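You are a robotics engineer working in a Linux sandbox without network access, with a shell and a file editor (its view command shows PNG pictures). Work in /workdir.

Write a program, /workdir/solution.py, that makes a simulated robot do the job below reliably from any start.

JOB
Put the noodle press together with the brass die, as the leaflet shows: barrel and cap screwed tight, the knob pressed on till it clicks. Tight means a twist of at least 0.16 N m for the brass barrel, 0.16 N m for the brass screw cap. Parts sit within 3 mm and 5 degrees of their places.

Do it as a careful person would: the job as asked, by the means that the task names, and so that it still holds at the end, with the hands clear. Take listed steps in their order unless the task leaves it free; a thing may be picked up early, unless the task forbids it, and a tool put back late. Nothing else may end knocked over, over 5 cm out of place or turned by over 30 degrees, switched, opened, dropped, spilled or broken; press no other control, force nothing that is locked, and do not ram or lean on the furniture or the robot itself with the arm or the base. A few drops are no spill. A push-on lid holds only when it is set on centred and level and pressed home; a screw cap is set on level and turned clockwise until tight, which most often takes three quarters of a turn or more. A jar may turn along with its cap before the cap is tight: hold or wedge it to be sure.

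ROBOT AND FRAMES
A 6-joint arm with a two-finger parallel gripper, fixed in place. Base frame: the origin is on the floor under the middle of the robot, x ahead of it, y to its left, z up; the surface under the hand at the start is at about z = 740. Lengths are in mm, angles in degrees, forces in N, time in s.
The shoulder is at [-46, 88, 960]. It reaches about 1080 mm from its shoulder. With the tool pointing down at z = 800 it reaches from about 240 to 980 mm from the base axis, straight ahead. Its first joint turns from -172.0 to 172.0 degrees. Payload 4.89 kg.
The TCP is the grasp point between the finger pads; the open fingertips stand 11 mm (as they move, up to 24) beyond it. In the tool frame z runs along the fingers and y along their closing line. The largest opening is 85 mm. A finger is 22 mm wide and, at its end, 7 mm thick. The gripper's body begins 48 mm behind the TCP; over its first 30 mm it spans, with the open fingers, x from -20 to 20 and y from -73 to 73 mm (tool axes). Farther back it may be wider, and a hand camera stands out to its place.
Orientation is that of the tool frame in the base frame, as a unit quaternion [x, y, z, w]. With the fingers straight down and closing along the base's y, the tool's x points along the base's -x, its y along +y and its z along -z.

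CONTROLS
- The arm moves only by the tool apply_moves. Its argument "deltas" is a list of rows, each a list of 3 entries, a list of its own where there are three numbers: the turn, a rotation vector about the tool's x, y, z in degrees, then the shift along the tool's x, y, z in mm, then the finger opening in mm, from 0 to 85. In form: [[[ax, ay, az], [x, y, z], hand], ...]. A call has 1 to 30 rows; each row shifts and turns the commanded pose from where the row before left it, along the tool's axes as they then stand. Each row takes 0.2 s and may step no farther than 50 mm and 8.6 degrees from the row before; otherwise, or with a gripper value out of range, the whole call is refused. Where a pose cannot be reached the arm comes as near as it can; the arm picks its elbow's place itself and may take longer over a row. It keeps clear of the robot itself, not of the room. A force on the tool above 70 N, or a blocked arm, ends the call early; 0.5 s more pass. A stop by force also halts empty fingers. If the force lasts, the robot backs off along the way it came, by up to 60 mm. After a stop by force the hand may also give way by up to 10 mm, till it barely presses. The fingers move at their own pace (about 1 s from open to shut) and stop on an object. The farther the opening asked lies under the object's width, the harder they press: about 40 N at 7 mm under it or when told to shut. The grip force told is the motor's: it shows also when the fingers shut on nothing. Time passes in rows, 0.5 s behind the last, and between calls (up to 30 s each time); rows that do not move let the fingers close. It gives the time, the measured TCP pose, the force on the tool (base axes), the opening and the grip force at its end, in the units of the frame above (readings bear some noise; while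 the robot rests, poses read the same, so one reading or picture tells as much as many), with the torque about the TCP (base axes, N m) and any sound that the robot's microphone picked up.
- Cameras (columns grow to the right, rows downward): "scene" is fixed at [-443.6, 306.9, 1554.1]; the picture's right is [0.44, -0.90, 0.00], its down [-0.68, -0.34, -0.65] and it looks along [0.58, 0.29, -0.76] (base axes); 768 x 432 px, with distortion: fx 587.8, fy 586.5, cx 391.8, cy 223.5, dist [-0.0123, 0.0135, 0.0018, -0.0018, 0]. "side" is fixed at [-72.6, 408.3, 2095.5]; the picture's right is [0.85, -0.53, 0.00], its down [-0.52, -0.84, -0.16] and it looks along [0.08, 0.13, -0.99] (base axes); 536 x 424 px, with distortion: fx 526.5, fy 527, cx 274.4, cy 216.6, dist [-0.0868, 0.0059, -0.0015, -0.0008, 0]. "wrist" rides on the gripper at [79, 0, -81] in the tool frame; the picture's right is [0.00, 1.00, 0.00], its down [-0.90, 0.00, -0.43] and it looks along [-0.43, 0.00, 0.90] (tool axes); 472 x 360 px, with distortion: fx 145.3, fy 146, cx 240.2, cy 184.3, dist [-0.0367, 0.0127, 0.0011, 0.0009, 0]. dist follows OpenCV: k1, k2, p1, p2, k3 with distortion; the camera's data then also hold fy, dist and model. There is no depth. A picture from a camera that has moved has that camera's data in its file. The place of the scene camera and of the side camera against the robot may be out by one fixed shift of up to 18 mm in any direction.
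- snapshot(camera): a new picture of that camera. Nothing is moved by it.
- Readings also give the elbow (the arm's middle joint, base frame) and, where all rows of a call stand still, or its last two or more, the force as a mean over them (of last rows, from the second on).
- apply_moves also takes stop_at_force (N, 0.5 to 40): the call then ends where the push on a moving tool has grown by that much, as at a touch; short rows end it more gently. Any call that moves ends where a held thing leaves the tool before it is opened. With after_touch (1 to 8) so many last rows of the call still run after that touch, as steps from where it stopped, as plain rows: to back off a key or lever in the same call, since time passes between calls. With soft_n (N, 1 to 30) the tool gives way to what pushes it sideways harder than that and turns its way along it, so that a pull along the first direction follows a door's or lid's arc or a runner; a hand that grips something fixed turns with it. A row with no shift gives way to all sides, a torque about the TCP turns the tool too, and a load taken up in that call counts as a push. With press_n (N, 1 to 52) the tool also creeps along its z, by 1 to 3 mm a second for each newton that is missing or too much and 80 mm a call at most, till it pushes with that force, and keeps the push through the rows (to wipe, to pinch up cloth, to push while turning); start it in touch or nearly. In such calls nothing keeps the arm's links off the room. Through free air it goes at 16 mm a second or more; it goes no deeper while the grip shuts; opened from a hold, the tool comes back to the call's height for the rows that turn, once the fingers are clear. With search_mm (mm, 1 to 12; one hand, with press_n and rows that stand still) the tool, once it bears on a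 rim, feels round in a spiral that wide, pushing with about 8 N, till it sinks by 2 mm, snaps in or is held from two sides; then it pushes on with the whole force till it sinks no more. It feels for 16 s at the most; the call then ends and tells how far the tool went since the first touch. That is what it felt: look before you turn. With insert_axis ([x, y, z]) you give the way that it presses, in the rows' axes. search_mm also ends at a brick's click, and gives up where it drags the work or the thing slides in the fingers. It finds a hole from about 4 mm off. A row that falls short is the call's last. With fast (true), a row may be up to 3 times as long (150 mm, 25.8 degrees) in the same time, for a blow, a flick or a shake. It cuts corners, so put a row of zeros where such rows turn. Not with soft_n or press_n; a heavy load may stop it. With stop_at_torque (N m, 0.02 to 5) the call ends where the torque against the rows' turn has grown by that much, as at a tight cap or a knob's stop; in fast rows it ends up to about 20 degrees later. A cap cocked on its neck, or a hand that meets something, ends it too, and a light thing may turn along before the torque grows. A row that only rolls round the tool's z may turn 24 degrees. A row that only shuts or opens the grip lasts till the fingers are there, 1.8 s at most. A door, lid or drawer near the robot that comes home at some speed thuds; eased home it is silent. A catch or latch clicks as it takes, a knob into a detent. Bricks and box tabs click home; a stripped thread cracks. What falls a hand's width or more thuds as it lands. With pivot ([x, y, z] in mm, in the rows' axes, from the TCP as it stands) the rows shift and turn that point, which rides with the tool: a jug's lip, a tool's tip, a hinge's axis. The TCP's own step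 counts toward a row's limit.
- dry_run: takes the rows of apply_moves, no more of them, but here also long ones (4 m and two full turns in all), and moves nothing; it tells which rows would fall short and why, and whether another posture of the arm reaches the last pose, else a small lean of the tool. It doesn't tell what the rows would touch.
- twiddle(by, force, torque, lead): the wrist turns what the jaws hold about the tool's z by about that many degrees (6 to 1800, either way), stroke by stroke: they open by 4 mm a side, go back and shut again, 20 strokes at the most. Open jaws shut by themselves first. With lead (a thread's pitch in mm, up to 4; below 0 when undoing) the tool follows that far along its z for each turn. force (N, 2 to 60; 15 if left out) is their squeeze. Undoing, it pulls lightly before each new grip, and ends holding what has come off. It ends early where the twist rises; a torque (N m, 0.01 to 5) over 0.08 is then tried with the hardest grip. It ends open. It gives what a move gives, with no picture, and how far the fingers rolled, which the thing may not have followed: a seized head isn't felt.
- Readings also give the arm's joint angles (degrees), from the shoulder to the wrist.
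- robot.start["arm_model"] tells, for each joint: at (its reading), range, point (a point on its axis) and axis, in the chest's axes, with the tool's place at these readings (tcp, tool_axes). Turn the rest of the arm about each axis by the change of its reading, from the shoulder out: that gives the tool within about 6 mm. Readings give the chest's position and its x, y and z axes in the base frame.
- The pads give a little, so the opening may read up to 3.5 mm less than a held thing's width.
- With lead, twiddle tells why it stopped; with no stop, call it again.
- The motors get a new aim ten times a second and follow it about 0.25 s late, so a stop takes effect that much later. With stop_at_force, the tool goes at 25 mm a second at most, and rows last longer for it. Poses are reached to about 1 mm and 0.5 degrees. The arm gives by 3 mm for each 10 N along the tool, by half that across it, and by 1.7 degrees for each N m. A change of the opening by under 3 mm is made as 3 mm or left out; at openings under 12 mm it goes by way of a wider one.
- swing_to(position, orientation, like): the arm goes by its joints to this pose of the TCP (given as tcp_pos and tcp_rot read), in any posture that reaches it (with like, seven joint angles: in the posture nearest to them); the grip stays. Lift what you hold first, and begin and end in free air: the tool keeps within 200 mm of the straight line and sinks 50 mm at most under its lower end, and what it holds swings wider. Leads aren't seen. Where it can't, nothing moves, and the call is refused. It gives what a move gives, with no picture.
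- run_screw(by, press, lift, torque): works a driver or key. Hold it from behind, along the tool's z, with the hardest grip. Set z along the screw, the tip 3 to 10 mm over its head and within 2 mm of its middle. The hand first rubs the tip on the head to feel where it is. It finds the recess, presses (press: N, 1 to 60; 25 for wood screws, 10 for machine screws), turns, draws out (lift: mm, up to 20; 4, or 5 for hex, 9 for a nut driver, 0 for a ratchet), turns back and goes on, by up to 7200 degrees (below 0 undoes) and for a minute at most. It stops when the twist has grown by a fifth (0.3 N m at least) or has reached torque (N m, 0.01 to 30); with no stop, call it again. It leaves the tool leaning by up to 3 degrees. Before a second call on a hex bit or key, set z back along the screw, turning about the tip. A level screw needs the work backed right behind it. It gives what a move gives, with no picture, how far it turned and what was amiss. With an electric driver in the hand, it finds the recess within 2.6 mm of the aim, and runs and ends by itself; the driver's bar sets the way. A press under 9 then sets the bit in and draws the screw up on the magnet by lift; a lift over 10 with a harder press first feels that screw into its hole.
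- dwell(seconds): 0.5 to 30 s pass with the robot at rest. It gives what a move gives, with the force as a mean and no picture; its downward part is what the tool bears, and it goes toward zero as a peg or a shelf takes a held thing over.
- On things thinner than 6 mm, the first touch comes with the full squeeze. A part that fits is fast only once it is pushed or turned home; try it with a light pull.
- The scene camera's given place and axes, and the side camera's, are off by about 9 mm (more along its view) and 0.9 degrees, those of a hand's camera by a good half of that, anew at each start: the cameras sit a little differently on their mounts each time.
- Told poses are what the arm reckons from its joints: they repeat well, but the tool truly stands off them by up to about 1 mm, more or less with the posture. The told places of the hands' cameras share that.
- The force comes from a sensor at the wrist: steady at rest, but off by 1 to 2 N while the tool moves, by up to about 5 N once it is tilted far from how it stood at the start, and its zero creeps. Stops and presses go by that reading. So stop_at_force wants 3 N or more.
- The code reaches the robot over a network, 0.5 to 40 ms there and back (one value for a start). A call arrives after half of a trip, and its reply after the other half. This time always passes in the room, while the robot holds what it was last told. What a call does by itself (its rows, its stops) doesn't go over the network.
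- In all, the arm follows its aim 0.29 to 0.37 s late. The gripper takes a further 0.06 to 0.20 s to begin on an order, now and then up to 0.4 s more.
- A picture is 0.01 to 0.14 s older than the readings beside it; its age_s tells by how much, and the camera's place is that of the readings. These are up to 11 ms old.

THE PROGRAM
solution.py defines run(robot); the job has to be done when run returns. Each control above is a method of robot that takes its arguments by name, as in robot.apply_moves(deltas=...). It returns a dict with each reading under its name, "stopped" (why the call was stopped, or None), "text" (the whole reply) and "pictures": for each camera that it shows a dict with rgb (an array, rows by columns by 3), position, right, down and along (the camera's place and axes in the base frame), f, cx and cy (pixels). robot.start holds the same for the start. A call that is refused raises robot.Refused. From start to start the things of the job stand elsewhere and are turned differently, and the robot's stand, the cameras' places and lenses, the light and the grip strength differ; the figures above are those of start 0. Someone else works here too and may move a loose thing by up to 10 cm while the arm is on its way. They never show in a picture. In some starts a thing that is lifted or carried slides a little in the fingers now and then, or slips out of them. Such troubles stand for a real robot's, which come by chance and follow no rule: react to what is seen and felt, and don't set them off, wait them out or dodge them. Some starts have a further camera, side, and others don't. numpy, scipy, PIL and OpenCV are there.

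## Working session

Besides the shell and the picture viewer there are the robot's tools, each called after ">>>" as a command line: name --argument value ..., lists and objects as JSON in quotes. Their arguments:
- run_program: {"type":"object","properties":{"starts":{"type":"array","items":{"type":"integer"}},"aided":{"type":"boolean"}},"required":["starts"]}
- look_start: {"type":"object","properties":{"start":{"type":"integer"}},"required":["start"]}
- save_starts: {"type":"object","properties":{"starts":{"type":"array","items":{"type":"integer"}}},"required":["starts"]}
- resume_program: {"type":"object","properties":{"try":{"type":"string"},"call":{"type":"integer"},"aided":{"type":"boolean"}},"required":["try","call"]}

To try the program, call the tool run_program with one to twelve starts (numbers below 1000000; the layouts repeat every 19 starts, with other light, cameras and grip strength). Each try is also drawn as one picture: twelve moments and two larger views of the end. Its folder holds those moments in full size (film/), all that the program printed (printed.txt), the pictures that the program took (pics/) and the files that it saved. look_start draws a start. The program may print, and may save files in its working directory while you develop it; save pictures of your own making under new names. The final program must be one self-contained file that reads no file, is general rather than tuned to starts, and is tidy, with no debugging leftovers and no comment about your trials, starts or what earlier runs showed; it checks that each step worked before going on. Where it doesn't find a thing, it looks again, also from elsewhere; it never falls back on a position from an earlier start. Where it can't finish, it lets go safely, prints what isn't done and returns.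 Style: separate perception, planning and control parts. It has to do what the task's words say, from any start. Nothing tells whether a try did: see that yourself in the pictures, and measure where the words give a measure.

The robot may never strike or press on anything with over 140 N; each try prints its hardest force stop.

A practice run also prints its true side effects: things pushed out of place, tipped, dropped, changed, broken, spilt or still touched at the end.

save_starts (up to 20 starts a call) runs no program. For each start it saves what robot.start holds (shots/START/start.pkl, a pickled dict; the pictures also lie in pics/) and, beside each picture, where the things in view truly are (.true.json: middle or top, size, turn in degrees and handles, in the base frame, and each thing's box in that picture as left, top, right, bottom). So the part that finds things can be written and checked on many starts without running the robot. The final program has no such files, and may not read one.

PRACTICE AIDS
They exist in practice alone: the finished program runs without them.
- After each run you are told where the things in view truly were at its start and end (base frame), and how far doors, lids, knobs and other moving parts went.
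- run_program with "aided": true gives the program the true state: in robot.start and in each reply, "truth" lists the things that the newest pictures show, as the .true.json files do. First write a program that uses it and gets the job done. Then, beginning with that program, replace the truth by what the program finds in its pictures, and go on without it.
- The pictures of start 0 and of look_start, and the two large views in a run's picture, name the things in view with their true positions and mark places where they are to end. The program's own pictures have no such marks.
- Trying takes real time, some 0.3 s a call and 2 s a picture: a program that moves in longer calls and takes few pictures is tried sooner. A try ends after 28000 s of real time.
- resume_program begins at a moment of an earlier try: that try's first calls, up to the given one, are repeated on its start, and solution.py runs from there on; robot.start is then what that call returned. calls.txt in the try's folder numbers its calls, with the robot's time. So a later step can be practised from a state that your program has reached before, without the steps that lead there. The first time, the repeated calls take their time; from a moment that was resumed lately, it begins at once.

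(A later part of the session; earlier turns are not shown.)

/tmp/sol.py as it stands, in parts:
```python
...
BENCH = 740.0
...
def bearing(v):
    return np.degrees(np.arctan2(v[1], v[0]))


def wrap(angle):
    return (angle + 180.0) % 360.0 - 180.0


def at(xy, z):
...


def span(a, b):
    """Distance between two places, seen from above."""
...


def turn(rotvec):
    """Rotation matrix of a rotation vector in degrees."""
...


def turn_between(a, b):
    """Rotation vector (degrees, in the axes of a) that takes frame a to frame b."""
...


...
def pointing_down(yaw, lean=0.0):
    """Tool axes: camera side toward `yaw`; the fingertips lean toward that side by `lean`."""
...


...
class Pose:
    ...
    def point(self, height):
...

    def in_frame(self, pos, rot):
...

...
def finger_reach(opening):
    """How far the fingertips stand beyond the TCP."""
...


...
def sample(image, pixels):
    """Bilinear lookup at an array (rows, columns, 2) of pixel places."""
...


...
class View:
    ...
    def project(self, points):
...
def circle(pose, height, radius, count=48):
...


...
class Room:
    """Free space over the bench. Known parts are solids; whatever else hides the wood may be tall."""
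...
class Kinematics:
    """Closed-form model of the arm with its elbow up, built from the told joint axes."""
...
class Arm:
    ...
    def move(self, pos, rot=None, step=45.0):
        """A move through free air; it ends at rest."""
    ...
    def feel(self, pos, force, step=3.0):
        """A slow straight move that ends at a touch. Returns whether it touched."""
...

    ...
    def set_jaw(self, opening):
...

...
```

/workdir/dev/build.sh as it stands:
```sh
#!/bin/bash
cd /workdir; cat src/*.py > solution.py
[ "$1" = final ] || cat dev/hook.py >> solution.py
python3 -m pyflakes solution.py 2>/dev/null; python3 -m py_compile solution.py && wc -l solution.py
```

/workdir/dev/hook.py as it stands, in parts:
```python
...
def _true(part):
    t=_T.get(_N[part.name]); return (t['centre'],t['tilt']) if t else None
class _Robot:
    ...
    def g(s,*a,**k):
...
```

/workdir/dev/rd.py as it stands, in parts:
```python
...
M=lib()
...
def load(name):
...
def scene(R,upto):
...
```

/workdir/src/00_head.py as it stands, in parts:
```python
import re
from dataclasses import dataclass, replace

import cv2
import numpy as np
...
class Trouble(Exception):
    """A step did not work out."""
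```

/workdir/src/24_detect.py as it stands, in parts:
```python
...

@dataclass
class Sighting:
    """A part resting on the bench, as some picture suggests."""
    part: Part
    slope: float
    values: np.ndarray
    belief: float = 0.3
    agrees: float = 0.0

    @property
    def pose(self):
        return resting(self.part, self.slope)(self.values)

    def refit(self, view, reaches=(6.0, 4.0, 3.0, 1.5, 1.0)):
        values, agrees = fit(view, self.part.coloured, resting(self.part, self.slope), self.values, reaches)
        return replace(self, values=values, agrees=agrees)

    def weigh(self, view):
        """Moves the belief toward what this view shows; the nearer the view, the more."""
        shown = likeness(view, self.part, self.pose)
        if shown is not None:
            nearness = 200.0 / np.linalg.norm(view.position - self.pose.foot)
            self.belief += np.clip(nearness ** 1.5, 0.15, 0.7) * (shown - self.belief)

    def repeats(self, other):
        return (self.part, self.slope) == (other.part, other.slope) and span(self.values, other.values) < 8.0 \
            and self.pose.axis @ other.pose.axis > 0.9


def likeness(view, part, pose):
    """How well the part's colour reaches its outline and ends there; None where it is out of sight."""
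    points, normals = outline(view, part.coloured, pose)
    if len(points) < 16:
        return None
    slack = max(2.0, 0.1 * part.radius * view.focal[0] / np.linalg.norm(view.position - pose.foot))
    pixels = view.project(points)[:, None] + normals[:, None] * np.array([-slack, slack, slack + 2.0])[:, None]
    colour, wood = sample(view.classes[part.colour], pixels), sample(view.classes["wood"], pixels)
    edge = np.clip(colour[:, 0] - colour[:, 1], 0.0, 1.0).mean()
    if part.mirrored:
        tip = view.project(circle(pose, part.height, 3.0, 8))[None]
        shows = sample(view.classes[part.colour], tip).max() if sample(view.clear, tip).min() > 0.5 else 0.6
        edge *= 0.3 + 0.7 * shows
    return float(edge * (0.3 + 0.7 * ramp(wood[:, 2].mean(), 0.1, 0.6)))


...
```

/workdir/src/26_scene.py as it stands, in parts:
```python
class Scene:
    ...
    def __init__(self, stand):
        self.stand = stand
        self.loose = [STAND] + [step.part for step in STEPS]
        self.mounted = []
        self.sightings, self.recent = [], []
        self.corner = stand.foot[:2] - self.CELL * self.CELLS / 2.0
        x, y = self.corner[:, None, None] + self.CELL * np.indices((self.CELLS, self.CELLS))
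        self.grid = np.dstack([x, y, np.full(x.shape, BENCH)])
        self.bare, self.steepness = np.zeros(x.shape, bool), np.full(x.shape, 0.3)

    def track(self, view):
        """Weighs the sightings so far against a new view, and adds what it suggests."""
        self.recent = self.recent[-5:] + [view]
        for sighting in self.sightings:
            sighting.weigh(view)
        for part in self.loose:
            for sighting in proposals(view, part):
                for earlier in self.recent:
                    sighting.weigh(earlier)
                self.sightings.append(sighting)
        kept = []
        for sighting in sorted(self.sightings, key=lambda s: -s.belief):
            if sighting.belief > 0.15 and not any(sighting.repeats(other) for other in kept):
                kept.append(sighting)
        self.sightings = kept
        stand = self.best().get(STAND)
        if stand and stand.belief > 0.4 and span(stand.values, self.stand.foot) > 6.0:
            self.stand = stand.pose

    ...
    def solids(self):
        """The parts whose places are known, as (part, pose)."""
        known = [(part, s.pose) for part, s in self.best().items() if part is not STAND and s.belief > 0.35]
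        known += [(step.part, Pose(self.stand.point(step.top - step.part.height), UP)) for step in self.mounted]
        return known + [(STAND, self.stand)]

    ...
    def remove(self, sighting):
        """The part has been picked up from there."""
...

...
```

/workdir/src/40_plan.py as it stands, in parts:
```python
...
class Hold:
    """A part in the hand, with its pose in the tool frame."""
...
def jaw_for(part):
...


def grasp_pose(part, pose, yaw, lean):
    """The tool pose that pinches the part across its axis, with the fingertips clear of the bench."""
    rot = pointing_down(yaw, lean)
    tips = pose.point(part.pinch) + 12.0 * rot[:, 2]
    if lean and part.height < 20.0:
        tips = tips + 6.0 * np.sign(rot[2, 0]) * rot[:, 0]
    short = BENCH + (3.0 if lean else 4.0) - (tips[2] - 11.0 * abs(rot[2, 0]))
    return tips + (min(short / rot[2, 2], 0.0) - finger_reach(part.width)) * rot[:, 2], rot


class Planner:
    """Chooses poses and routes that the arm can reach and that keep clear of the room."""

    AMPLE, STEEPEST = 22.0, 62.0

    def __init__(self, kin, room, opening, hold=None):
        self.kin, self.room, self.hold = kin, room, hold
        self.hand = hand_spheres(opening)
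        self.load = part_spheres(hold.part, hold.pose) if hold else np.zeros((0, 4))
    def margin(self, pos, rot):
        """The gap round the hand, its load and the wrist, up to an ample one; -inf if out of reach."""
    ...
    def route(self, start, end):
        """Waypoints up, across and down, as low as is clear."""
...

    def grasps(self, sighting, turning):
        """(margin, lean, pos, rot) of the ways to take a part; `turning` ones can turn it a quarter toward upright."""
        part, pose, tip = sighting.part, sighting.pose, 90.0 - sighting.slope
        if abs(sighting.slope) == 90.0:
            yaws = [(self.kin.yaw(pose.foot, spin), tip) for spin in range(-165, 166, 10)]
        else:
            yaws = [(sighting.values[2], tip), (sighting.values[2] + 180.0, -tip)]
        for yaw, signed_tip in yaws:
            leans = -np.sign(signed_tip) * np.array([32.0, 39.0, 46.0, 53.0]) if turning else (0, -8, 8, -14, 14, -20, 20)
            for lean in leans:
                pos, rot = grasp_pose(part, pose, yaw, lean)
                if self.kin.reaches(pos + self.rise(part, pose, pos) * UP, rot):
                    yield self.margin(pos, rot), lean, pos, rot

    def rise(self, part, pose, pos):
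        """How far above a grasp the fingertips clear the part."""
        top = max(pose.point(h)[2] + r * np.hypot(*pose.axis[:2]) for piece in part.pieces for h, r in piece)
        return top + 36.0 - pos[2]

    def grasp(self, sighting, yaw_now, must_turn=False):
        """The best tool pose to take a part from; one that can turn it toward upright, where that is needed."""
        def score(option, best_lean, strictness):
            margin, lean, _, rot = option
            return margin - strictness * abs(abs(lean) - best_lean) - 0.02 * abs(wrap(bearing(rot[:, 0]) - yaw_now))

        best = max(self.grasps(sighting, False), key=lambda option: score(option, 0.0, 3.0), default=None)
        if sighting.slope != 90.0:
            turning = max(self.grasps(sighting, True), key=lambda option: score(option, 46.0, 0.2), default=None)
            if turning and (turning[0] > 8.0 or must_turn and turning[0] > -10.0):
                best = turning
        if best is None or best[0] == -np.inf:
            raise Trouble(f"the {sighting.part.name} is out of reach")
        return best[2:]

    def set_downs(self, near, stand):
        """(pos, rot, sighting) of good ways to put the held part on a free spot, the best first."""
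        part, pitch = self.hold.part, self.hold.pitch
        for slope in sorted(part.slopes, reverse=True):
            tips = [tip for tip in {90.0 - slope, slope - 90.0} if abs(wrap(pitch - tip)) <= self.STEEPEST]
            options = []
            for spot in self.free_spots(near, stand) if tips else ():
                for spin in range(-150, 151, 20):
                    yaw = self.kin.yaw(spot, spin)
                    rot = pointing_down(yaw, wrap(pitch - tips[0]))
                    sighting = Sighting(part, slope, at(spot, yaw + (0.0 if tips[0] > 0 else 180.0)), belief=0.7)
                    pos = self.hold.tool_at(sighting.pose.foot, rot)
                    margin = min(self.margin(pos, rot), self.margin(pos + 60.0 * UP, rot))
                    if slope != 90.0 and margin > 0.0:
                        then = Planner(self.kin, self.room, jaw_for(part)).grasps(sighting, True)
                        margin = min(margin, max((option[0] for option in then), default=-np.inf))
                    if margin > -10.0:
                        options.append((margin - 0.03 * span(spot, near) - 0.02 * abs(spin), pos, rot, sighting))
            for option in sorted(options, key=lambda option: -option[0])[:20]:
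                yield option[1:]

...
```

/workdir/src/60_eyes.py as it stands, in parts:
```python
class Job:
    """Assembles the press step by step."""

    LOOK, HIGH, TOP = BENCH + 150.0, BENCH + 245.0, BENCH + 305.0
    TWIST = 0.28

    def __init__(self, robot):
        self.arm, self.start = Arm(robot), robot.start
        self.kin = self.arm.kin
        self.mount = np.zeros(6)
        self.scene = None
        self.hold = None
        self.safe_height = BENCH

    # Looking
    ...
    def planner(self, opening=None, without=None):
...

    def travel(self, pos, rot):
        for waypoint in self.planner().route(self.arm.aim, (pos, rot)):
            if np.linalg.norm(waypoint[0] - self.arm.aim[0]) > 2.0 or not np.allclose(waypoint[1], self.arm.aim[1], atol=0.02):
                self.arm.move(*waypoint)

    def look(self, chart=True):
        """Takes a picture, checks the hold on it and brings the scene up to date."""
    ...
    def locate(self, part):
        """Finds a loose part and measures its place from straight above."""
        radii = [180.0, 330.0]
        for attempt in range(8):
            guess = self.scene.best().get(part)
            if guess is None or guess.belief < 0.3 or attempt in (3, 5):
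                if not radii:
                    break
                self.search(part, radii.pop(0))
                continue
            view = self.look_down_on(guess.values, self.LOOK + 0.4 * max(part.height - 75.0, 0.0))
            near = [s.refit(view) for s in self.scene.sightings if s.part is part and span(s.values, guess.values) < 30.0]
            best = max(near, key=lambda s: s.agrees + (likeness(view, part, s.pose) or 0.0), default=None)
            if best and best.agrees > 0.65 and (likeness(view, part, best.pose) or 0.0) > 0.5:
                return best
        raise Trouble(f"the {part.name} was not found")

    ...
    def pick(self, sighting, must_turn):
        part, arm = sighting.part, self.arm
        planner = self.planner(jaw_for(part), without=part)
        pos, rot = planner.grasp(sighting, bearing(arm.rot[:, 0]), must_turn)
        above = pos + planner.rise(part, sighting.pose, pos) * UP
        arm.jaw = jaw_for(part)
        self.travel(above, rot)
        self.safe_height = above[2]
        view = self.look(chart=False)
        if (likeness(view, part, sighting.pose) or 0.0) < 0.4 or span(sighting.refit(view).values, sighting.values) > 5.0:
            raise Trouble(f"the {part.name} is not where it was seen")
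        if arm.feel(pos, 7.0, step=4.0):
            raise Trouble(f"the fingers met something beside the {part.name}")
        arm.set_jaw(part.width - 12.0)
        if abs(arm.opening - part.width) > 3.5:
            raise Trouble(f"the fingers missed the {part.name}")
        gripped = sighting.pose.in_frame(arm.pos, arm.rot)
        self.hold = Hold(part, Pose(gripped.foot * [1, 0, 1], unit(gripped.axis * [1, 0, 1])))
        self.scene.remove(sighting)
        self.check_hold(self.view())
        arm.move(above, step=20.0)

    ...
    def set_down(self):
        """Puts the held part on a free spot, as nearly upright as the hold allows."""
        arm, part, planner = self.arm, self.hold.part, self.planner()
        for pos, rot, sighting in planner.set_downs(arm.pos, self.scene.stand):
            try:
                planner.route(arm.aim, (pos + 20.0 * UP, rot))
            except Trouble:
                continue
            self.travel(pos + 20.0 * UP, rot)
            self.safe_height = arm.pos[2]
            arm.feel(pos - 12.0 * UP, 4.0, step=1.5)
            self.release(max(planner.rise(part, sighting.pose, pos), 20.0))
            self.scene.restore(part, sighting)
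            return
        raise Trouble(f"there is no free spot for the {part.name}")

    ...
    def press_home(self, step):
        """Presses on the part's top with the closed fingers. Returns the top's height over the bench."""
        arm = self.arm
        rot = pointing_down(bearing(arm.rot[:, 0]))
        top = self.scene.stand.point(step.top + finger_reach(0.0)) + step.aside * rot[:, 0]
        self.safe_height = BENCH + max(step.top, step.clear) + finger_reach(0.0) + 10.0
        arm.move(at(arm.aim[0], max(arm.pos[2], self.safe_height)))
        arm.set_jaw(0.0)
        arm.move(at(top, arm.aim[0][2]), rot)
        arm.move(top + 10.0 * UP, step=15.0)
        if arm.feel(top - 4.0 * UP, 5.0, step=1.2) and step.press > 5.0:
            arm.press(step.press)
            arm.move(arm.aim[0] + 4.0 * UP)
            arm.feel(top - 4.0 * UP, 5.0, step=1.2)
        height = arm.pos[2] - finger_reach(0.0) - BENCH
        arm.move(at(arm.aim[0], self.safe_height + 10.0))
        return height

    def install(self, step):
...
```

View /workdir/v/t.png

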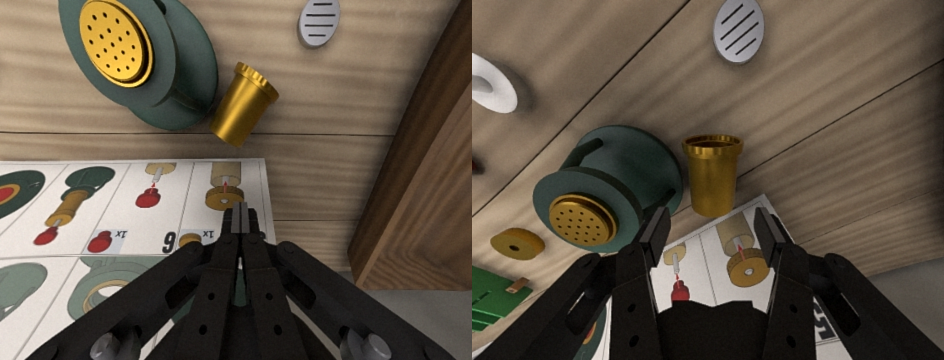

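```bash
cd /workdir; python3 - <<'E'
s=open('src/40_plan.py').read()
i=s.index('def grasp_pose'); j=s.index('class Planner')
s=s[:i]+'''@dataclass
class Grasp:
    pos: np.ndarray
    rot: np.ndarray
    above: np.ndarray   # where the straight approach begins
    lean: float
    roll: float
    margin: float = 0.0

    def repeats(self, other):
        return span(self.pos, other.pos) < 15.0 and np.linalg.norm(turn_between(self.rot, other.rot)) < 15.0


def rise_over(part, pose, pos):
    """How far the TCP must rise from `pos` for the fingertips to clear the part."""
    top = max(pose.point(h)[2] + r * np.hypot(*pose.axis[:2]) for piece in part.pieces for h, r in piece)
    return max(top + 36.0 - pos[2], 20.0)


def make_grasp(part, pose, yaw, lean, roll):
    """Pinches the part across its axis, fingertips clear of the bench; `roll` turns the hand about that axis."""
    rolled = turn(roll * pose.axis)
    rot = rolled @ pointing_down(yaw, lean)
    tips = pose.point(part.pinch) + 12.0 * rot[:, 2]
    if lean and part.height < 20.0:
        tips = tips + 6.0 * np.sign(rot[2, 0]) * rot[:, 0]
    lowest = tips[2] - 11.0 * abs(rot[2, 0]) - (jaw_for(part) / 2.0 + 7.0) * abs(rot[2, 1])
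    short = BENCH + (3.0 if lean else 4.0) - lowest
    pos = tips + (min(short / rot[2, 2], 0.0) - finger_reach(part.width)) * rot[:, 2]
    return Grasp(pos, rot, pos + rise_over(part, pose, pos) * rolled[:, 2], lean, roll)


'''+s[j:]
i=s.index('    def grasps('); j=s.index('    def set_downs')
s=s[:i]+'''    def grasps(self, sighting, turning):
        """The ways to take a part that are within reach; `turning` ones can turn it a quarter toward upright."""
        part, pose, tip = sighting.part, sighting.pose, 90.0 - sighting.slope
        lying = abs(sighting.slope) != 90.0
        if lying:
            yaws = [(sighting.values[2], tip), (sighting.values[2] + 180.0, -tip)]
        else:
            yaws = [(self.kin.yaw(pose.foot, spin), tip) for spin in range(-160, 161, 10)]
        rolls = (0, -12, 12, -22, 22) if lying and not turning else (0,)
        for yaw, way in yaws:
            leans = -np.sign(way) * np.array([32, 39, 46, 53]) if turning else (0, -8, 8, -14, 14, -20, 20)
            for lean, roll in product(leans, rolls):
                grasp = make_grasp(part, pose, yaw, lean, roll)
                grasp.margin = min(self.margin(grasp.pos, grasp.rot), self.margin(grasp.above, grasp.rot) + 10.0)
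                if grasp.margin > -np.inf:
                    yield grasp

    def grasp(self, sighting, yaw_now, failed, must_turn):
        """The best way to take a part: one that can stand it up, if that is needed and there is room."""
        def worth(grasp):
            return grasp.margin - 20.0 * sum(grasp.repeats(other) for other in failed)

        def score(grasp, best_lean, strictness):
            return worth(grasp) - strictness * (abs(abs(grasp.lean) - best_lean) + abs(grasp.roll)) \\
                - 0.02 * abs(wrap(bearing(grasp.rot[:, 0]) - yaw_now))

        upright = sighting.slope == 90.0
        best = max(self.grasps(sighting, False), key=lambda g: score(g, 0.0, 2.5 if upright else 0.3), default=None)
        if not upright:
            turning = max(self.grasps(sighting, True), key=lambda g: score(g, 46.0, 0.2), default=None)
            if turning and worth(turning) > (-5.0 if must_turn else 8.0):
                best = turning
        if best is None:
            raise Trouble(f"the {sighting.part.name} is out of reach")
        return best

'''+s[j:]
s=s.replace("max((option[0] for option in then), default=-np.inf)","max((grasp.margin for grasp in then), default=-np.inf)")
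open('src/40_plan.py','w').write(s)
s=open('src/00_head.py').read()
s=s.replace("dataclass, replace\n","dataclass, replace\nfrom itertools import product\n")
open('src/00_head.py','w').write(s)

s=open('src/24_detect.py').read()
i=s.index('    if part.mirrored:'); j=s.index('    return float(edge')
s=s[:i]+'''    if part.mirrored:
        edge *= 0.3 + 0.7 * tip_shows(view, part, pose)
'''+s[j:]
s=s.replace('def likeness(','''def tip_shows(view, part, pose):
    """Whether the end of a mirroring rod shows as a bright spot: 1 or 0, or in between where one cannot tell."""
    tip, beyond = (view.project(circle(pose, height, 3.0, 8))[None] for height in (part.height, part.height + 22.0))
    colour = view.classes[part.colour]
    if sample(view.clear, tip).min() < 0.5:
        return 0.35
    return sample(colour, tip).max() * (1.0 - 0.65 * sample(colour, beyond).mean())


def likeness(''')
open('src/24_detect.py','w').write(s)

s=open('src/26_scene.py').read()
s=s.replace("self.sightings, self.recent = [], []","self.sightings, self.doubted, self.recent = [], [], []")
s=s.replace('''        for sighting in self.sightings:
            if sighting.part not in chosen''','''        for sighting in sorted(self.sightings, key=lambda s: -s.belief * 0.5 ** sum(map(s.repeats, self.doubted))):
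            if sighting.part not in chosen''')
open('src/26_scene.py','w').write(s)

s=open('src/60_eyes.py').read()
s=s.replace("TWIST = 0.28","TWIST = 0.24").replace("        self.hold = None\n        self.safe","        self.hold = None\n        self.failed = []\n        self.safe")
i=s.index('        planner = self.planner(jaw_for'); j=s.index('        gripped = ')
s=s[:i]+'''        grasp = self.planner(jaw_for(part), part).grasp(sighting, bearing(arm.rot[:, 0]), self.failed, must_turn)
        arm.jaw = jaw_for(part)
        self.travel(grasp.above, grasp.rot)
        self.safe_height = grasp.above[2]
        view = self.look(chart=False)
        if (likeness(view, part, sighting.pose) or 0.0) < 0.4 or span(sighting.refit(view).values, sighting.values) > 5.0:
            self.scene.doubted.append(sighting)
            raise Trouble(f"the {part.name} is not where it was seen")
        if arm.feel(grasp.pos, 7.0, step=4.0):
            self.failed.append(grasp)
            raise Trouble(f"the fingers met something beside the {part.name}")
        arm.set_jaw(part.width - 12.0)
        if abs(arm.opening - part.width) > 3.5:
            self.scene.doubted.append(sighting)
            raise Trouble(f"the fingers missed the {part.name}")
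'''+s[j:]
s=s.replace("arm.move(above, step=20.0)","arm.move(grasp.above, step=20.0)").replace("max(planner.rise(part, sighting.pose, pos), 20.0)","rise_over(part, sighting.pose, pos)")
s=s.replace("best.pose) or 0.0) > 0.5:","best.pose) or 0.0) > 0.4:")
s=s.replace("        arm.move(at(arm.aim[0], self.safe_height + 10.0))\n","        arm.move(at(arm.aim[0], self.safe_height + 10.0))\n        arm.jaw = 85.0\n")
s=s.replace("self.planner().route(self.arm.aim","self.planner(max(self.arm.opening, self.arm.jaw)).route(self.arm.aim")
open('src/60_eyes.py','w').write(s)
s=open('dev/hook.py').read()
s=s.replace("(t['centre'],t['tilt'])","(t['centre'],t['tilt'],t['yaw'])")
open('dev/hook.py','w').write(s)
E
dev/build.sh; cat > dev/t3.py <<'E'
from rd import *
R=load('012_start29'); sc=scene(R,21); g=sc.best()[M.BARREL]; kin=M.Kinematics(R['start'])
pl=M.Planner(kin,M.Room(sc,M.BARREL),M.jaw_for(M.BARREL))
G=pl.grasp(g,0,[],False); print(G.margin,G.lean,G.roll,G.pos)
sc.remove(g); h=M.Hold(M.BARREL,g.pose.in_frame(G.pos,G.rot)); t=time.time()
print(h.pitch,next(M.Planner(kin,M.Room(sc),51,h).set_downs(G.pos,sc.stand))[2].values,time.time()-t)
for n in ('012_start3','012_start31'):
  R=load(n)
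  for up in (9,14,19):
    sc=scene(R,up); print([(np.round(s.values[:2]).tolist(),round(s.belief,2)) for s in sc.sightings if s.part is M.PLUNGER])
E
cd dev; python3 t3.py
```

```text
1380 solution.py
13.594552436618535 14 -22 [-81.27730988 798.08459925 779.67829478]
107.30000000000001 [-201.27730988  598.08459925  291.74003564] 2.827598810195923
[([713.0, 3.0], np.float64(0.41)), ([632.0, 145.0], np.float64(0.27)), ([710.0, -6.0], np.float64(0.19))]
[([713.0, 3.0], np.float64(0.3)), ([632.0, 145.0], np.float64(0.28))]
[([715.0, -1.0], np.float64(0.61)), ([632.0, 145.0], np.float64(0.52))]
[([602.0, 342.0], np.float64(0.73)), ([337.0, 576.0], np.float64(0.33))]
[([602.0, 342.0], np.float64(0.61)), ([337.0, 576.0], np.float64(0.22))]
[([602.0, 342.0], np.float64(0.52))]
```

```bash
cd /workdir; sed -i 's/s.belief > 0.35\]/s.belief > 0.25]/' src/26_scene.py; sed -i 's/guess.belief < 0.3 or/guess.belief < 0.25 or/' src/60_eyes.py; dev/build.sh
```

```text
1380 solution.py
```

>>> run_program --starts '[29,38,39,40,42,43,44,45,46,47]' --aided true

```text
start 29: the program ran to its end; ended at 537 s after 203 calls; force stops 0; side effects: none; picture: runs/013_start29/film.png
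truly, at the start (base frame, mm): press stand middle [81.0, 739.0, 781.0], turned -75.0 degrees; brass noodle die middle [-68.0, 585.0, 745.0], turned 146.0 degrees; plunger middle [44.0, 601.0, 794.0], turned -94.0 degrees; brass barrel middle [-84.0, 786.0, 768.0], turned 57.0 degrees; brass screw cap middle [249.0, 720.0, 747.0], turned 62.0 degrees; red knob middle [169.0, 610.0, 755.0], turned -17.0 degrees
truly, at the end (base frame, mm): press stand middle [81.0, 739.0, 781.0], turned -79.0 degrees; brass noodle die middle [81.0, 739.0, 823.0], turned 123.0 degrees; plunger middle [81.0, 739.0, 882.0], turned -100.0 degrees; brass barrel middle [81.0, 739.0, 856.0], turned -109.0 degrees; brass screw cap middle [81.0, 739.0, 892.0], turned 79.0 degrees; red knob middle [81.0, 739.0, 939.0], turned -6.0 degrees; noodle press leaflet middle [87.0, 952.0, 873.0], turned 1.0 degrees; steel ribbon die middle [-170.0, 695.0, 745.0], turned 0.0 degrees; long green strip middle [368.0, 690.0, 764.0], turned 90.0 degrees; long green strip middle [404.0, 690.0, 764.0], turned 90.0 degrees
the brass die is not where it was seen; trying again
the plunger is not where it was seen; trying again

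start 38: the program ran to its end; ended at 703 s after 306 calls; force stops 0; side effects: none; picture: runs/013_start38/film.png
truly, at the start (base frame, mm): press stand middle [8.0, 659.0, 781.0], turned 98.0 degrees; brass noodle die middle [-111.0, 538.0, 745.0], turned 77.0 degrees; plunger middle [154.0, 582.0, 794.0], turned 55.0 degrees; brass barrel middle [-186.0, 743.0, 768.0], turned -98.0 degrees; brass screw cap middle [18.0, 487.0, 747.0], turned 57.0 degrees; red knob middle [282.0, 558.0, 755.0], turned -11.0 degrees; long green strip middle [368.0, 640.0, 764.0], turned 90.0 degrees; long green strip middle [404.0, 640.0, 764.0], turned 90.0 degrees; long green strip middle [440.0, 640.0, 764.0], turned 90.0 degrees
truly, at the end (base frame, mm): press stand middle [10.0, 660.0, 781.0], turned 92.0 degrees; brass noodle die middle [10.0, 660.0, 823.0], turned 60.0 degrees; plunger middle [10.0, 660.0, 882.0], turned 63.0 degrees; brass barrel middle [10.0, 660.0, 856.0], turned -72.0 degrees; brass screw cap middle [10.0, 660.0, 892.0], turned 59.0 degrees; red knob middle [217.0, 340.0, 760.0], turned -34.0 degrees; long green strip middle [368.0, 640.0, 764.0], turned 90.0 degrees; long green strip middle [404.0, 640.0, 764.0], turned 90.0 degrees; long green strip middle [440.0, 640.0, 764.0], turned 90.0 degrees; slotted pan middle [600.0, 640.0, 754.0], turned 0.0 degrees
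a move fell short (stopped in row 7: the held thing left the tool; the commanded pose is now the measured one); trying again
the barrel is not where it was seen; trying again
a move fell short (stopped in row 9: the held thing left the tool; the commanded pose is now the measured one); trying again
the knob was not found; trying again
the knob was not found; trying again
the knob was not found; trying again
the knob was not found; trying again
Not done: gave up

start 39: the program ran to its end; ended at 506 s after 182 calls; force stops 0; side effects: none; picture: runs/013_start39/film.png
truly, at the start (base frame, mm): press stand middle [-8.0, 781.0, 781.0], turned 12.0 degrees; brass noodle die middle [126.0, 673.0, 745.0], turned -88.0 degrees; plunger middle [297.0, 678.0, 794.0], turned 6.0 degrees; brass barrel middle [-78.0, 572.0, 768.0], turned -103.0 degrees; brass screw cap middle [130.0, 582.0, 747.0], turned -56.0 degrees; red knob middle [320.0, 830.0, 755.0], turned -144.0 degrees; steel ribbon die middle [-170.0, 745.0, 745.0], turned 0.0 degrees
truly, at the end (base frame, mm): press stand middle [-8.0, 781.0, 781.0], turned 7.0 degrees; brass noodle die middle [-8.0, 781.0, 823.0], turned -81.0 degrees; plunger middle [-8.0, 782.0, 882.0], turned -3.0 degrees; brass barrel middle [-8.0, 781.0, 856.0], turned 103.0 degrees; brass screw cap middle [-8.0, 781.0, 892.0], turned -38.0 degrees; red knob middle [-8.0, 782.0, 939.0], turned 148.0 degrees; steel ribbon die middle [-170.0, 745.0, 745.0], turned 0.0 degrees; noodle press leaflet middle [44.0, 1051.0, 873.0], turned -6.0 degrees

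start 40: the program ran to its end; ended at 496 s after 179 calls; force stops 0; side effects: none; picture: runs/013_start40/film.png
truly, at the start (base frame, mm): press stand middle [522.0, 543.0, 781.0], turned -152.0 degrees; brass noodle die middle [502.0, 869.0, 745.0], turned -8.0 degrees; plunger middle [728.0, 470.0, 794.0], turned 45.0 degrees; brass barrel middle [556.0, 707.0, 777.0], turned -29.0 degrees; brass screw cap middle [375.0, 649.0, 747.0], turned -54.0 degrees; red knob middle [591.0, 382.0, 755.0], turned -178.0 degrees
truly, at the end (base frame, mm): press stand middle [521.0, 544.0, 781.0], turned -155.0 degrees; brass noodle die middle [521.0, 544.0, 823.0], turned 147.0 degrees; plunger middle [522.0, 544.0, 882.0], turned 52.0 degrees; brass barrel middle [521.0, 544.0, 856.0], turned 23.0 degrees; brass screw cap middle [521.0, 544.0, 892.0], turned -46.0 degrees; red knob middle [522.0, 544.0, 939.0], turned -163.0 degrees; steel ribbon die middle [407.0, 718.0, 745.0], turned -45.0 degrees; noodle press leaflet middle [786.0, 746.0, 873.0], turned -56.0 degrees; long green strip middle [783.0, 334.0, 764.0], turned 45.0 degrees
the brass die is not where it was seen; trying again

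start 42: the program ran to its end; ended at 514 s after 183 calls; force stops 0; side effects: none; picture: runs/013_start42/film.png
truly, at the start (base frame, mm): press stand middle [7.0, 769.0, 781.0], turned 5.0 degrees; brass noodle die middle [-147.0, 670.0, 745.0], turned -30.0 degrees; plunger middle [186.0, 770.0, 794.0], turned -179.0 degrees; brass barrel middle [-192.0, 830.0, 768.0], turned -156.0 degrees; brass screw cap middle [170.0, 686.0, 747.0], turned 151.0 degrees; red knob middle [245.0, 732.0, 755.0], turned 89.0 degrees
truly, at the end (base frame, mm): press stand middle [7.0, 770.0, 781.0], turned -6.0 degrees; brass noodle die middle [7.0, 770.0, 823.0], turned -33.0 degrees; plunger middle [7.0, 770.0, 882.0], turned 170.0 degrees; brass barrel middle [7.0, 770.0, 856.0], turned 61.0 degrees; brass screw cap middle [7.0, 770.0, 892.0], turned 165.0 degrees; red knob middle [7.0, 770.0, 939.0], turned 107.0 degrees; noodle press leaflet middle [-12.0, 1026.0, 873.0], turned 3.0 degrees; steel ribbon die middle [-170.0, 745.0, 745.0], turned 0.0 degrees

start 43: the program ran to its end; ended at 522 s after 181 calls; force stops 0; side effects: none; picture: runs/013_start43/film.png
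truly, at the start (base frame, mm): press stand middle [47.0, 783.0, 781.0], turned 7.0 degrees; brass noodle die middle [-132.0, 890.0, 745.0], turned -90.0 degrees; plunger middle [66.0, 595.0, 794.0], turned -150.0 degrees; brass barrel middle [-94.0, 661.0, 768.0], turned 129.0 degrees; brass screw cap middle [268.0, 852.0, 747.0], turned 119.0 degrees; red knob middle [168.0, 686.0, 755.0], turned -116.0 degrees; long green strip middle [418.0, 740.0, 764.0], turned 90.0 degrees; long green strip middle [454.0, 740.0, 764.0], turned 90.0 degrees; long green strip middle [490.0, 740.0, 764.0], turned 90.0 degrees
truly, at the end (base frame, mm): press stand middle [48.0, 784.0, 781.0], turned 3.0 degrees; brass noodle die middle [48.0, 785.0, 823.0], turned 132.0 degrees; plunger middle [48.0, 785.0, 882.0], turned -179.0 degrees; brass barrel middle [48.0, 784.0, 856.0], turned -54.0 degrees; brass screw cap middle [48.0, 784.0, 892.0], turned 54.0 degrees; red knob middle [48.0, 785.0, 939.0], turned -105.0 degrees; noodle press leaflet middle [48.0, 1057.0, 873.0], turned -3.0 degrees; steel ribbon die middle [-120.0, 745.0, 745.0], turned 0.0 degrees

start 44: the program ran to its end; ended at 560 s after 222 calls; force stops 0; side effects: none; picture: runs/013_start44/film.png
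truly, at the start (base frame, mm): press stand middle [490.0, 516.0, 781.0], turned -41.0 degrees; brass noodle die middle [409.0, 366.0, 745.0], turned 161.0 degrees; plunger middle [345.0, 432.0, 794.0], turned -82.0 degrees; brass barrel middle [418.0, 711.0, 768.0], turned -140.0 degrees; brass screw cap middle [527.0, 285.0, 747.0], turned 24.0 degrees; red knob middle [732.0, 316.0, 755.0], turned 80.0 degrees
truly, at the end (base frame, mm): press stand middle [490.0, 516.0, 781.0], turned -47.0 degrees; brass noodle die middle [491.0, 516.0, 823.0], turned 174.0 degrees; plunger middle [490.0, 516.0, 882.0], turned -90.0 degrees; brass barrel middle [490.0, 516.0, 856.0], turned -94.0 degrees; brass screw cap middle [490.0, 516.0, 892.0], turned 48.0 degrees; red knob middle [740.0, 315.0, 758.0], turned 116.0 degrees; long green strip middle [748.0, 228.0, 764.0], turned 45.0 degrees; long green strip middle [774.0, 202.0, 764.0], turned 45.0 degrees; long green strip middle [799.0, 177.0, 764.0], turned 45.0 degrees; noodle press leaflet middle [755.0, 617.0, 873.0], turned -33.0 degrees; proving grid leaflet middle [1102.0, 254.0, 873.0], turned -45.0 degrees; slotted pan middle [912.0, 64.0, 754.0], turned -45.0 degrees
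a move fell short (stopped in row 6: the held thing left the tool; the commanded pose is now the measured one); trying again
the knob was not found; trying again
the knob was not found; trying again
the knob was not found; trying again
the knob was not found; trying again
Not done: gave up

start 45: the program ran to its end; ended at 479 s after 167 calls; force stops 0; side effects: none; picture: runs/013_start45/film.png
truly, at the start (base frame, mm): press stand middle [82.0, 742.0, 781.0], turned -23.0 degrees; brass noodle die middle [11.0, 531.0, 745.0], turned -21.0 degrees; plunger middle [248.0, 741.0, 794.0], turned -52.0 degrees; brass barrel middle [109.0, 570.0, 768.0], turned -135.0 degrees; brass screw cap middle [295.0, 545.0, 747.0], turned -80.0 degrees; red knob middle [235.0, 653.0, 755.0], turned -26.0 degrees; steel ribbon die middle [-120.0, 695.0, 745.0], turned 0.0 degrees
truly, at the end (base frame, mm): press stand middle [81.0, 742.0, 781.0], turned -28.0 degrees; brass noodle die middle [82.0, 742.0, 823.0], turned -5.0 degrees; plunger middle [81.0, 742.0, 882.0], turned -48.0 degrees; brass barrel middle [81.0, 742.0, 856.0], turned 65.0 degrees; brass screw cap middle [81.0, 742.0, 892.0], turned -56.0 degrees; red knob middle [81.0, 742.0, 939.0], turned -8.0 degrees; noodle press leaflet middle [210.0, 969.0, 873.0], turned 1.0 degrees; steel ribbon die middle [-120.0, 695.0, 745.0], turned 0.0 degrees; long green strip middle [418.0, 690.0, 764.0], turned 90.0 degrees

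start 46: the program ran to its end; ended at 104 s after 66 calls; force stops 0; side effects: none; picture: runs/013_start46/film.png
truly, at the start (base frame, mm): press stand middle [46.0, 749.0, 781.0], turned -9.0 degrees; brass noodle die middle [-3.0, 606.0, 745.0], turned 103.0 degrees; plunger middle [301.0, 858.0, 794.0], turned -91.0 degrees; brass barrel middle [-156.0, 788.0, 768.0], turned -36.0 degrees; brass screw cap middle [76.0, 516.0, 747.0], turned 161.0 degrees; red knob middle [116.0, 614.0, 755.0], turned -43.0 degrees; steel ribbon die middle [-120.0, 695.0, 745.0], turned 0.0 degrees
truly, at the end (base frame, mm): press stand middle [46.0, 749.0, 781.0], turned -9.0 degrees; brass noodle die middle [-3.0, 606.0, 745.0], turned 103.0 degrees; plunger middle [301.0, 858.0, 794.0], turned -91.0 degrees; brass barrel middle [-156.0, 788.0, 768.0], turned -36.0 degrees; brass screw cap middle [76.0, 516.0, 747.0], turned 161.0 degrees; red knob middle [116.0, 614.0, 755.0], turned -43.0 degrees; steel ribbon die middle [-120.0, 695.0, 745.0], turned 0.0 degrees; noodle press leaflet middle [22.0, 977.0, 873.0], turned 9.0 degrees; dough trough middle [-360.0, 865.0, 775.0], turned 2.0 degrees
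Not done: the stand was not found

start 47: the program ran to its end; ended at 586 s after 234 calls; force stops 0; side effects: none; picture: runs/013_start47/film.png
truly, at the start (base frame, mm): press stand middle [453.0, 532.0, 781.0], turned 48.0 degrees; brass noodle die middle [408.0, 233.0, 745.0], turned -152.0 degrees; plunger middle [419.0, 361.0, 794.0], turned 165.0 degrees; brass barrel middle [354.0, 705.0, 768.0], turned -30.0 degrees; brass screw cap middle [354.0, 450.0, 747.0], turned -2.0 degrees; red knob middle [514.0, 370.0, 755.0], turned -153.0 degrees; steel ribbon die middle [300.0, 612.0, 745.0], turned -45.0 degrees
truly, at the end (base frame, mm): press stand middle [453.0, 532.0, 781.0], turned 44.0 degrees; brass noodle die middle [453.0, 531.0, 823.0], turned -129.0 degrees; plunger middle [453.0, 532.0, 882.0], turned 172.0 degrees; brass barrel middle [453.0, 532.0, 856.0], turned -3.0 degrees; brass screw cap middle [453.0, 532.0, 892.0], turned -36.0 degrees; red knob middle [453.0, 532.0, 939.0], turned -137.0 degrees; noodle press leaflet middle [655.0, 692.0, 873.0], turned -41.0 degrees; steel ribbon die middle [300.0, 612.0, 745.0], turned -45.0 degrees
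the barrel is not where it was seen; trying again
the plunger is not where it was seen; trying again
the plunger is not where it was seen; trying again
the plunger is not where it was seen; trying again
```

```bash
cd /workdir; ls runs | tail -12; for s in 38 44; do echo == $s; grep -n "held\|TROUBLE\|left\|pick\|set_down\|thud" runs/013_start$s/log.txt | cut -c1-190 | head -48; done
```

```text
012_start3
012_start31
013_start29
013_start38
013_start39
013_start40
013_start42
013_start43
013_start44
013_start45
013_start46
013_start47
== 38
3:  46.0    held p11 [0.5, 1.4, -1.2] 0.98
4:  47.2 pick #26 p11 44.1 [0.6, -0.0, 26.2] pitch -0.24 spin 0.1
5:  52.1    held p12 [0.4, 2.1, -1.0] 0.93
6:  55.1    held p13 [2.5, -1.3, 4.1] 0.83
7:  55.1 bring #31 p13 [8.2, 659.2, 740.0] ([8.0, 659.0, 781.0], 0, 98.0) held ([8.0, 659.0, 838.0], 0, 66.0)
15:  94.4    held p16 [1.0, 0.5, -1.1] 0.93
16:  96.6 pick #53 p16 50.9 [51.9, -0.0, 6.4] pitch -93.54 spin -162.8
18: 114.7 set_down #58 p16 [-219.1, 740.3, 834.2] -3.3 [-228.6, 728.4, 411.8]
20: 130.4    held p19 [0.9, 0.8, -0.3] 0.95
21: 132.7 pick #68 p19 50.5 [52.1, -0.0, 9.8] pitch -93.4 spin 47.0
23: 150.5 set_down #74 p19 [-207.1, 539.3, 834.2] -3.3 [-201.6, 525.9, 473.3]
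25: 165.1    held p22 [1.0, 1.7, -0.5] 0.83
26: 167.4 pick #84 p22 50.5 [45.6, -0.0, 34.4] pitch -61.12 spin -6.8
28: 180.9 set_down #89 p22 [-201.8, 540.3, 851.2] 90.0 [-209.2, 544.3, 513.6]
30: 195.2    held p25 [3.1, -0.3, -2.5] 0.99
31: 195.2    # 99 apply_moves {} [-209.6, 544.2, 850.7] F [-0.2, -0.2, -0.1] Tz 0.01 o 38.8 stopped in row 7: the held thing left the tool; the commande []
32: 197.6 pick #99 p25 TROUBLE a move fell short (stopped in row 7: the held thing left the tool; the commanded pose is now the measured one)
36: 214.1 pick #110 p28 TROUBLE the barrel is not where it was seen
39: 227.8    held p31 [1.4, 0.4, -0.7] 0.84
40: 230.0 pick #122 p31 50.5 [-0.0, -0.0, 61.2] pitch -0.02 spin -0.2
41: 235.3    held p32 [3.0, 0.2, -2.1] 1.0
42: 238.1    held p33 [3.3, -0.2, -2.5] 0.73
43: 238.1 bring #127 p33 [7.7, 659.2, 740.0] ([8.0, 659.0, 781.0], 0, 98.0) held ([8.0, 659.0, 876.0], 0, -69.0)
51: 361.4    held p36 [-24.6, 3.4, 15.2] 0.91
52: 363.4 pick #148 p36 12.2 [0.3, 0.0, 104.5] pitch -0.0 spin 0.0
53: 368.3    held p37 [1.5, -1.8, -0.2] 0.66
54: 371.1    held p38 [7.1, -0.0, -4.3] 0.85
55: 371.1 bring #153 p38 [8.2, 660.3, 740.0] ([9.0, 659.0, 781.0], 0, 93.0) held ([9.0, 660.0, 957.0], 0, 70.0)
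62: 414.6    held p41 [1.1, 0.1, -0.9] 0.91
63: 416.6 pick #176 p41 58.1 [0.5, -0.0, 23.7] pitch 0.07 spin 0.0
64: 422.1    held p42 [0.6, 0.9, -0.0] 0.94
65: 424.8    held p43 [0.7, 1.8, -1.3] 0.99
66: 424.8 bring #181 p43 [8.4, 660.0, 740.0] ([9.0, 659.0, 781.0], 0, 93.0) held ([9.0, 660.0, 951.0], 0, 59.0)
74: 557.3    held p46 [1.8, -2.4, 2.4] 0.91
75: 559.3 pick #203 p46 39.5 [0.5, -0.0, 30.7] pitch -0.15 spin 10.1
76: 561.7    # 205 apply_moves {} [63.6, 707.1, 981.0] F [0.2, -0.5, -0.1] Tz 0.0 o 28.1 stopped in row 9: the held thing left the tool; the commande ['heard: thud']
77: 564.1 bring #205 p46 TROUBLE a move fell short (stopped in row 9: the held thing left the tool; the commanded pose is now the measured one)
81: 600.6 locate #230 p56 TROUBLE the knob was not found
85: 639.2 locate #258 p69 TROUBLE the knob was not found
89: 678.1 locate #286 p82 TROUBLE the knob was not found
93: 701.1 locate #304 p90 TROUBLE the knob was not found
== 44
3:  45.4    held p11 [-0.6, 2.2, -2.6] 0.95
4:  46.6 pick #26 p11 44.2 [-0.5, -0.0, 26.2] pitch 0.09 spin 10.2
5:  51.4    held p12 [-0.1, 1.9, -1.3] 0.92
6:  54.4    held p13 [2.2, -1.4, 1.9] 0.81
7:  54.4 bring #31 p13 [489.9, 515.5, 740.0] ([490.0, 516.0, 781.0], 0, -41.0) held ([490.0, 516.0, 838.0], 0, 179.0)
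15:  91.0    held p16 [2.2, 0.4, 0.6] 0.89
16:  93.4 pick #53 p16 50.9 [-45.2, -0.0, 33.8] pitch 61.19 spin 14.4
18: 107.5 set_down #58 p16 [408.3, 732.0, 850.9] 90.0 [403.5, 738.8, 305.6]
20: 123.1    held p19 [2.1, -0.0, -1.9] 0.96
21: 125.3 pick #68 p19 50.9 [-0.3, -0.0, 61.3] pitch 0.27 spin -20.3
22: 130.1    held p20 [2.8, 0.0, -2.1] 0.96
23: 132.8    held p21 [3.1, 0.0, -2.5] 0.91
24: 132.8 bring #73 p21 [489.9, 515.3, 740.0] ([490.0, 516.0, 781.0], 0, -41.0) held ([490.0, 516.0, 876.0], 0, -92.0)
32: 253.6    held p24 [6.3, 0.4, -3.8] 0.85
33: 255.6 pick #94 p24 12.2 [0.2, -0.0, 104.1] pitch 0.11 spin -0.1
34: 260.7    held p25 [8.7, 1.5, -5.7] 0.74
35: 263.4    held p26 [8.9, -0.5, -5.1] 0.87
36: 263.4 bring #99 p26 [490.6, 515.4, 740.0] ([490.0, 516.0, 781.0], 0, -45.0) held ([491.0, 515.0, 957.0], 0, -85.0)
43: 307.5    held p29 [0.5, 1.1, -1.9] 0.96
44: 309.5 pick #122 p29 57.9 [-0.6, 0.0, 23.7] pitch -0.1 spin -0.1
45: 315.1    held p30 [1.0, 0.4, -0.8] 0.91
46: 317.8    held p31 [1.1, 0.1, -0.5] 0.95
47: 317.8 bring #127 p31 [490.5, 515.4, 740.0] ([490.0, 516.0, 781.0], 0, -45.0) held ([491.0, 516.0, 953.0], 0, 45.0)
55: 449.6    held p34 [2.4, -2.5, 2.1] 0.96
56: 449.6    # 149 apply_moves {} [732.2, 315.8, 805.9] F [0.3, -0.2, -0.3] Tz -0.01 o 28.2 stopped in row 6: the held thing left the tool; the commande []
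57: 451.2 pick #149 p34 TROUBLE a move fell short (stopped in row 6: the held thing left the tool; the commanded pose is now the measured one)
61: 478.6 locate #166 p40 TROUBLE the knob was not found
65: 504.9 locate #184 p48 TROUBLE the knob was not found
69: 531.6 locate #202 p56 TROUBLE the knob was not found
73: 558.0 locate #220 p64 TROUBLE the knob was not found
```

```bash
cd /workdir; cut -c1-200 runs/013_start46/log.txt | head; for s in 29 40 47; do echo == $s; grep -B1 -A2 "pick.*TROUBLE" runs/013_start$s/log.txt | grep -v recover | cut -c1-170; done; grep -h "press_n': [0-9.]*, 'search\|search_mm" runs/013_*/log.txt | cut -c1-200
```

```text
 104.2 get_bearings #66 p35 TROUBLE the stand was not found
 104.2 cpu 3.37
== 29
  38.1 locate #19 p9 brass die 90.0 [-67.8, 585.0, 0.0] 0.96 ([-68.0, 585.0, 745.0], 0, 146.0)
  42.6 pick #22 p10 TROUBLE the brass die is not where it was seen
  49.2 locate #27 p11 brass die 90.0 [-114.5, 551.8, 0.0] 0.98 ([-114.0, 552.0, 745.0], 0, 144.0)
--
 283.9 locate #110 p27 plunger 90.0 [44.0, 601.8, 0.0] 1.0 ([44.0, 601.0, 794.0], 0, -94.0)
 287.3 pick #113 p28 TROUBLE the plunger is not where it was seen
 296.5 search #120 p30 plunger 180.0
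== 40
  70.8 locate #36 p12 brass die 90.0 [301.7, 711.6, 431.0] 0.98 ([302.0, 711.0, 745.0], 0, 167.0)
  75.3 pick #39 p13 TROUBLE the brass die is not where it was seen
  82.1 locate #44 p14 brass die 90.0 [217.1, 733.3, 0.0] 1.0 ([218.0, 733.0, 745.0], 0, 167.0)
== 47
  80.9 locate #47 p14 barrel -3.3 [354.4, 704.0, 330.4] 0.93 ([354.0, 705.0, 768.0], 93, -30.0)
  86.9 pick #50 p15 TROUBLE the barrel is not where it was seen
  94.9 locate #55 p16 barrel -3.3 [426.4, 699.3, 339.7] 0.96 ([426.0, 700.0, 768.0], 93, -112.0)
--
 296.2 locate #112 p27 plunger 90.0 [418.0, 360.4, 0.0] 1.0 ([419.0, 361.0, 794.0], 0, 165.0)
 299.6 pick #115 p28 TROUBLE the plunger is not where it was seen
 306.1 search #120 p29 plunger 180.0
 310.2 locate #123 p30 plunger 90.0 [418.4, 360.3, 0.0] 1.0 ([419.0, 361.0, 794.0], 0, 165.0)
 313.5 pick #126 p31 TROUBLE the plunger is not where it was seen
 334.6 search #141 p37 plunger 180.0
--
 343.1 locate #146 p39 plunger 90.0 [418.1, 360.6, 0.0] 1.0 ([419.0, 361.0, 794.0], 0, 165.0)
 346.4 pick #149 p40 TROUBLE the plunger is not where it was seen
 352.0 locate #154 p41 plunger 90.0 [418.4, 360.4, 0.0] 1.0 ([419.0, 361.0, 794.0], 0, 165.0)
 102.6    # 58 apply_moves {'press_n': 8.0, 'search_mm': 4.0} [521.8, 544.6, 844.5] F [0.0, -0.1, 1.2] Tz 0.01 o 44.0 stopped in row 10: it sank and bears again, or is held from  []
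```

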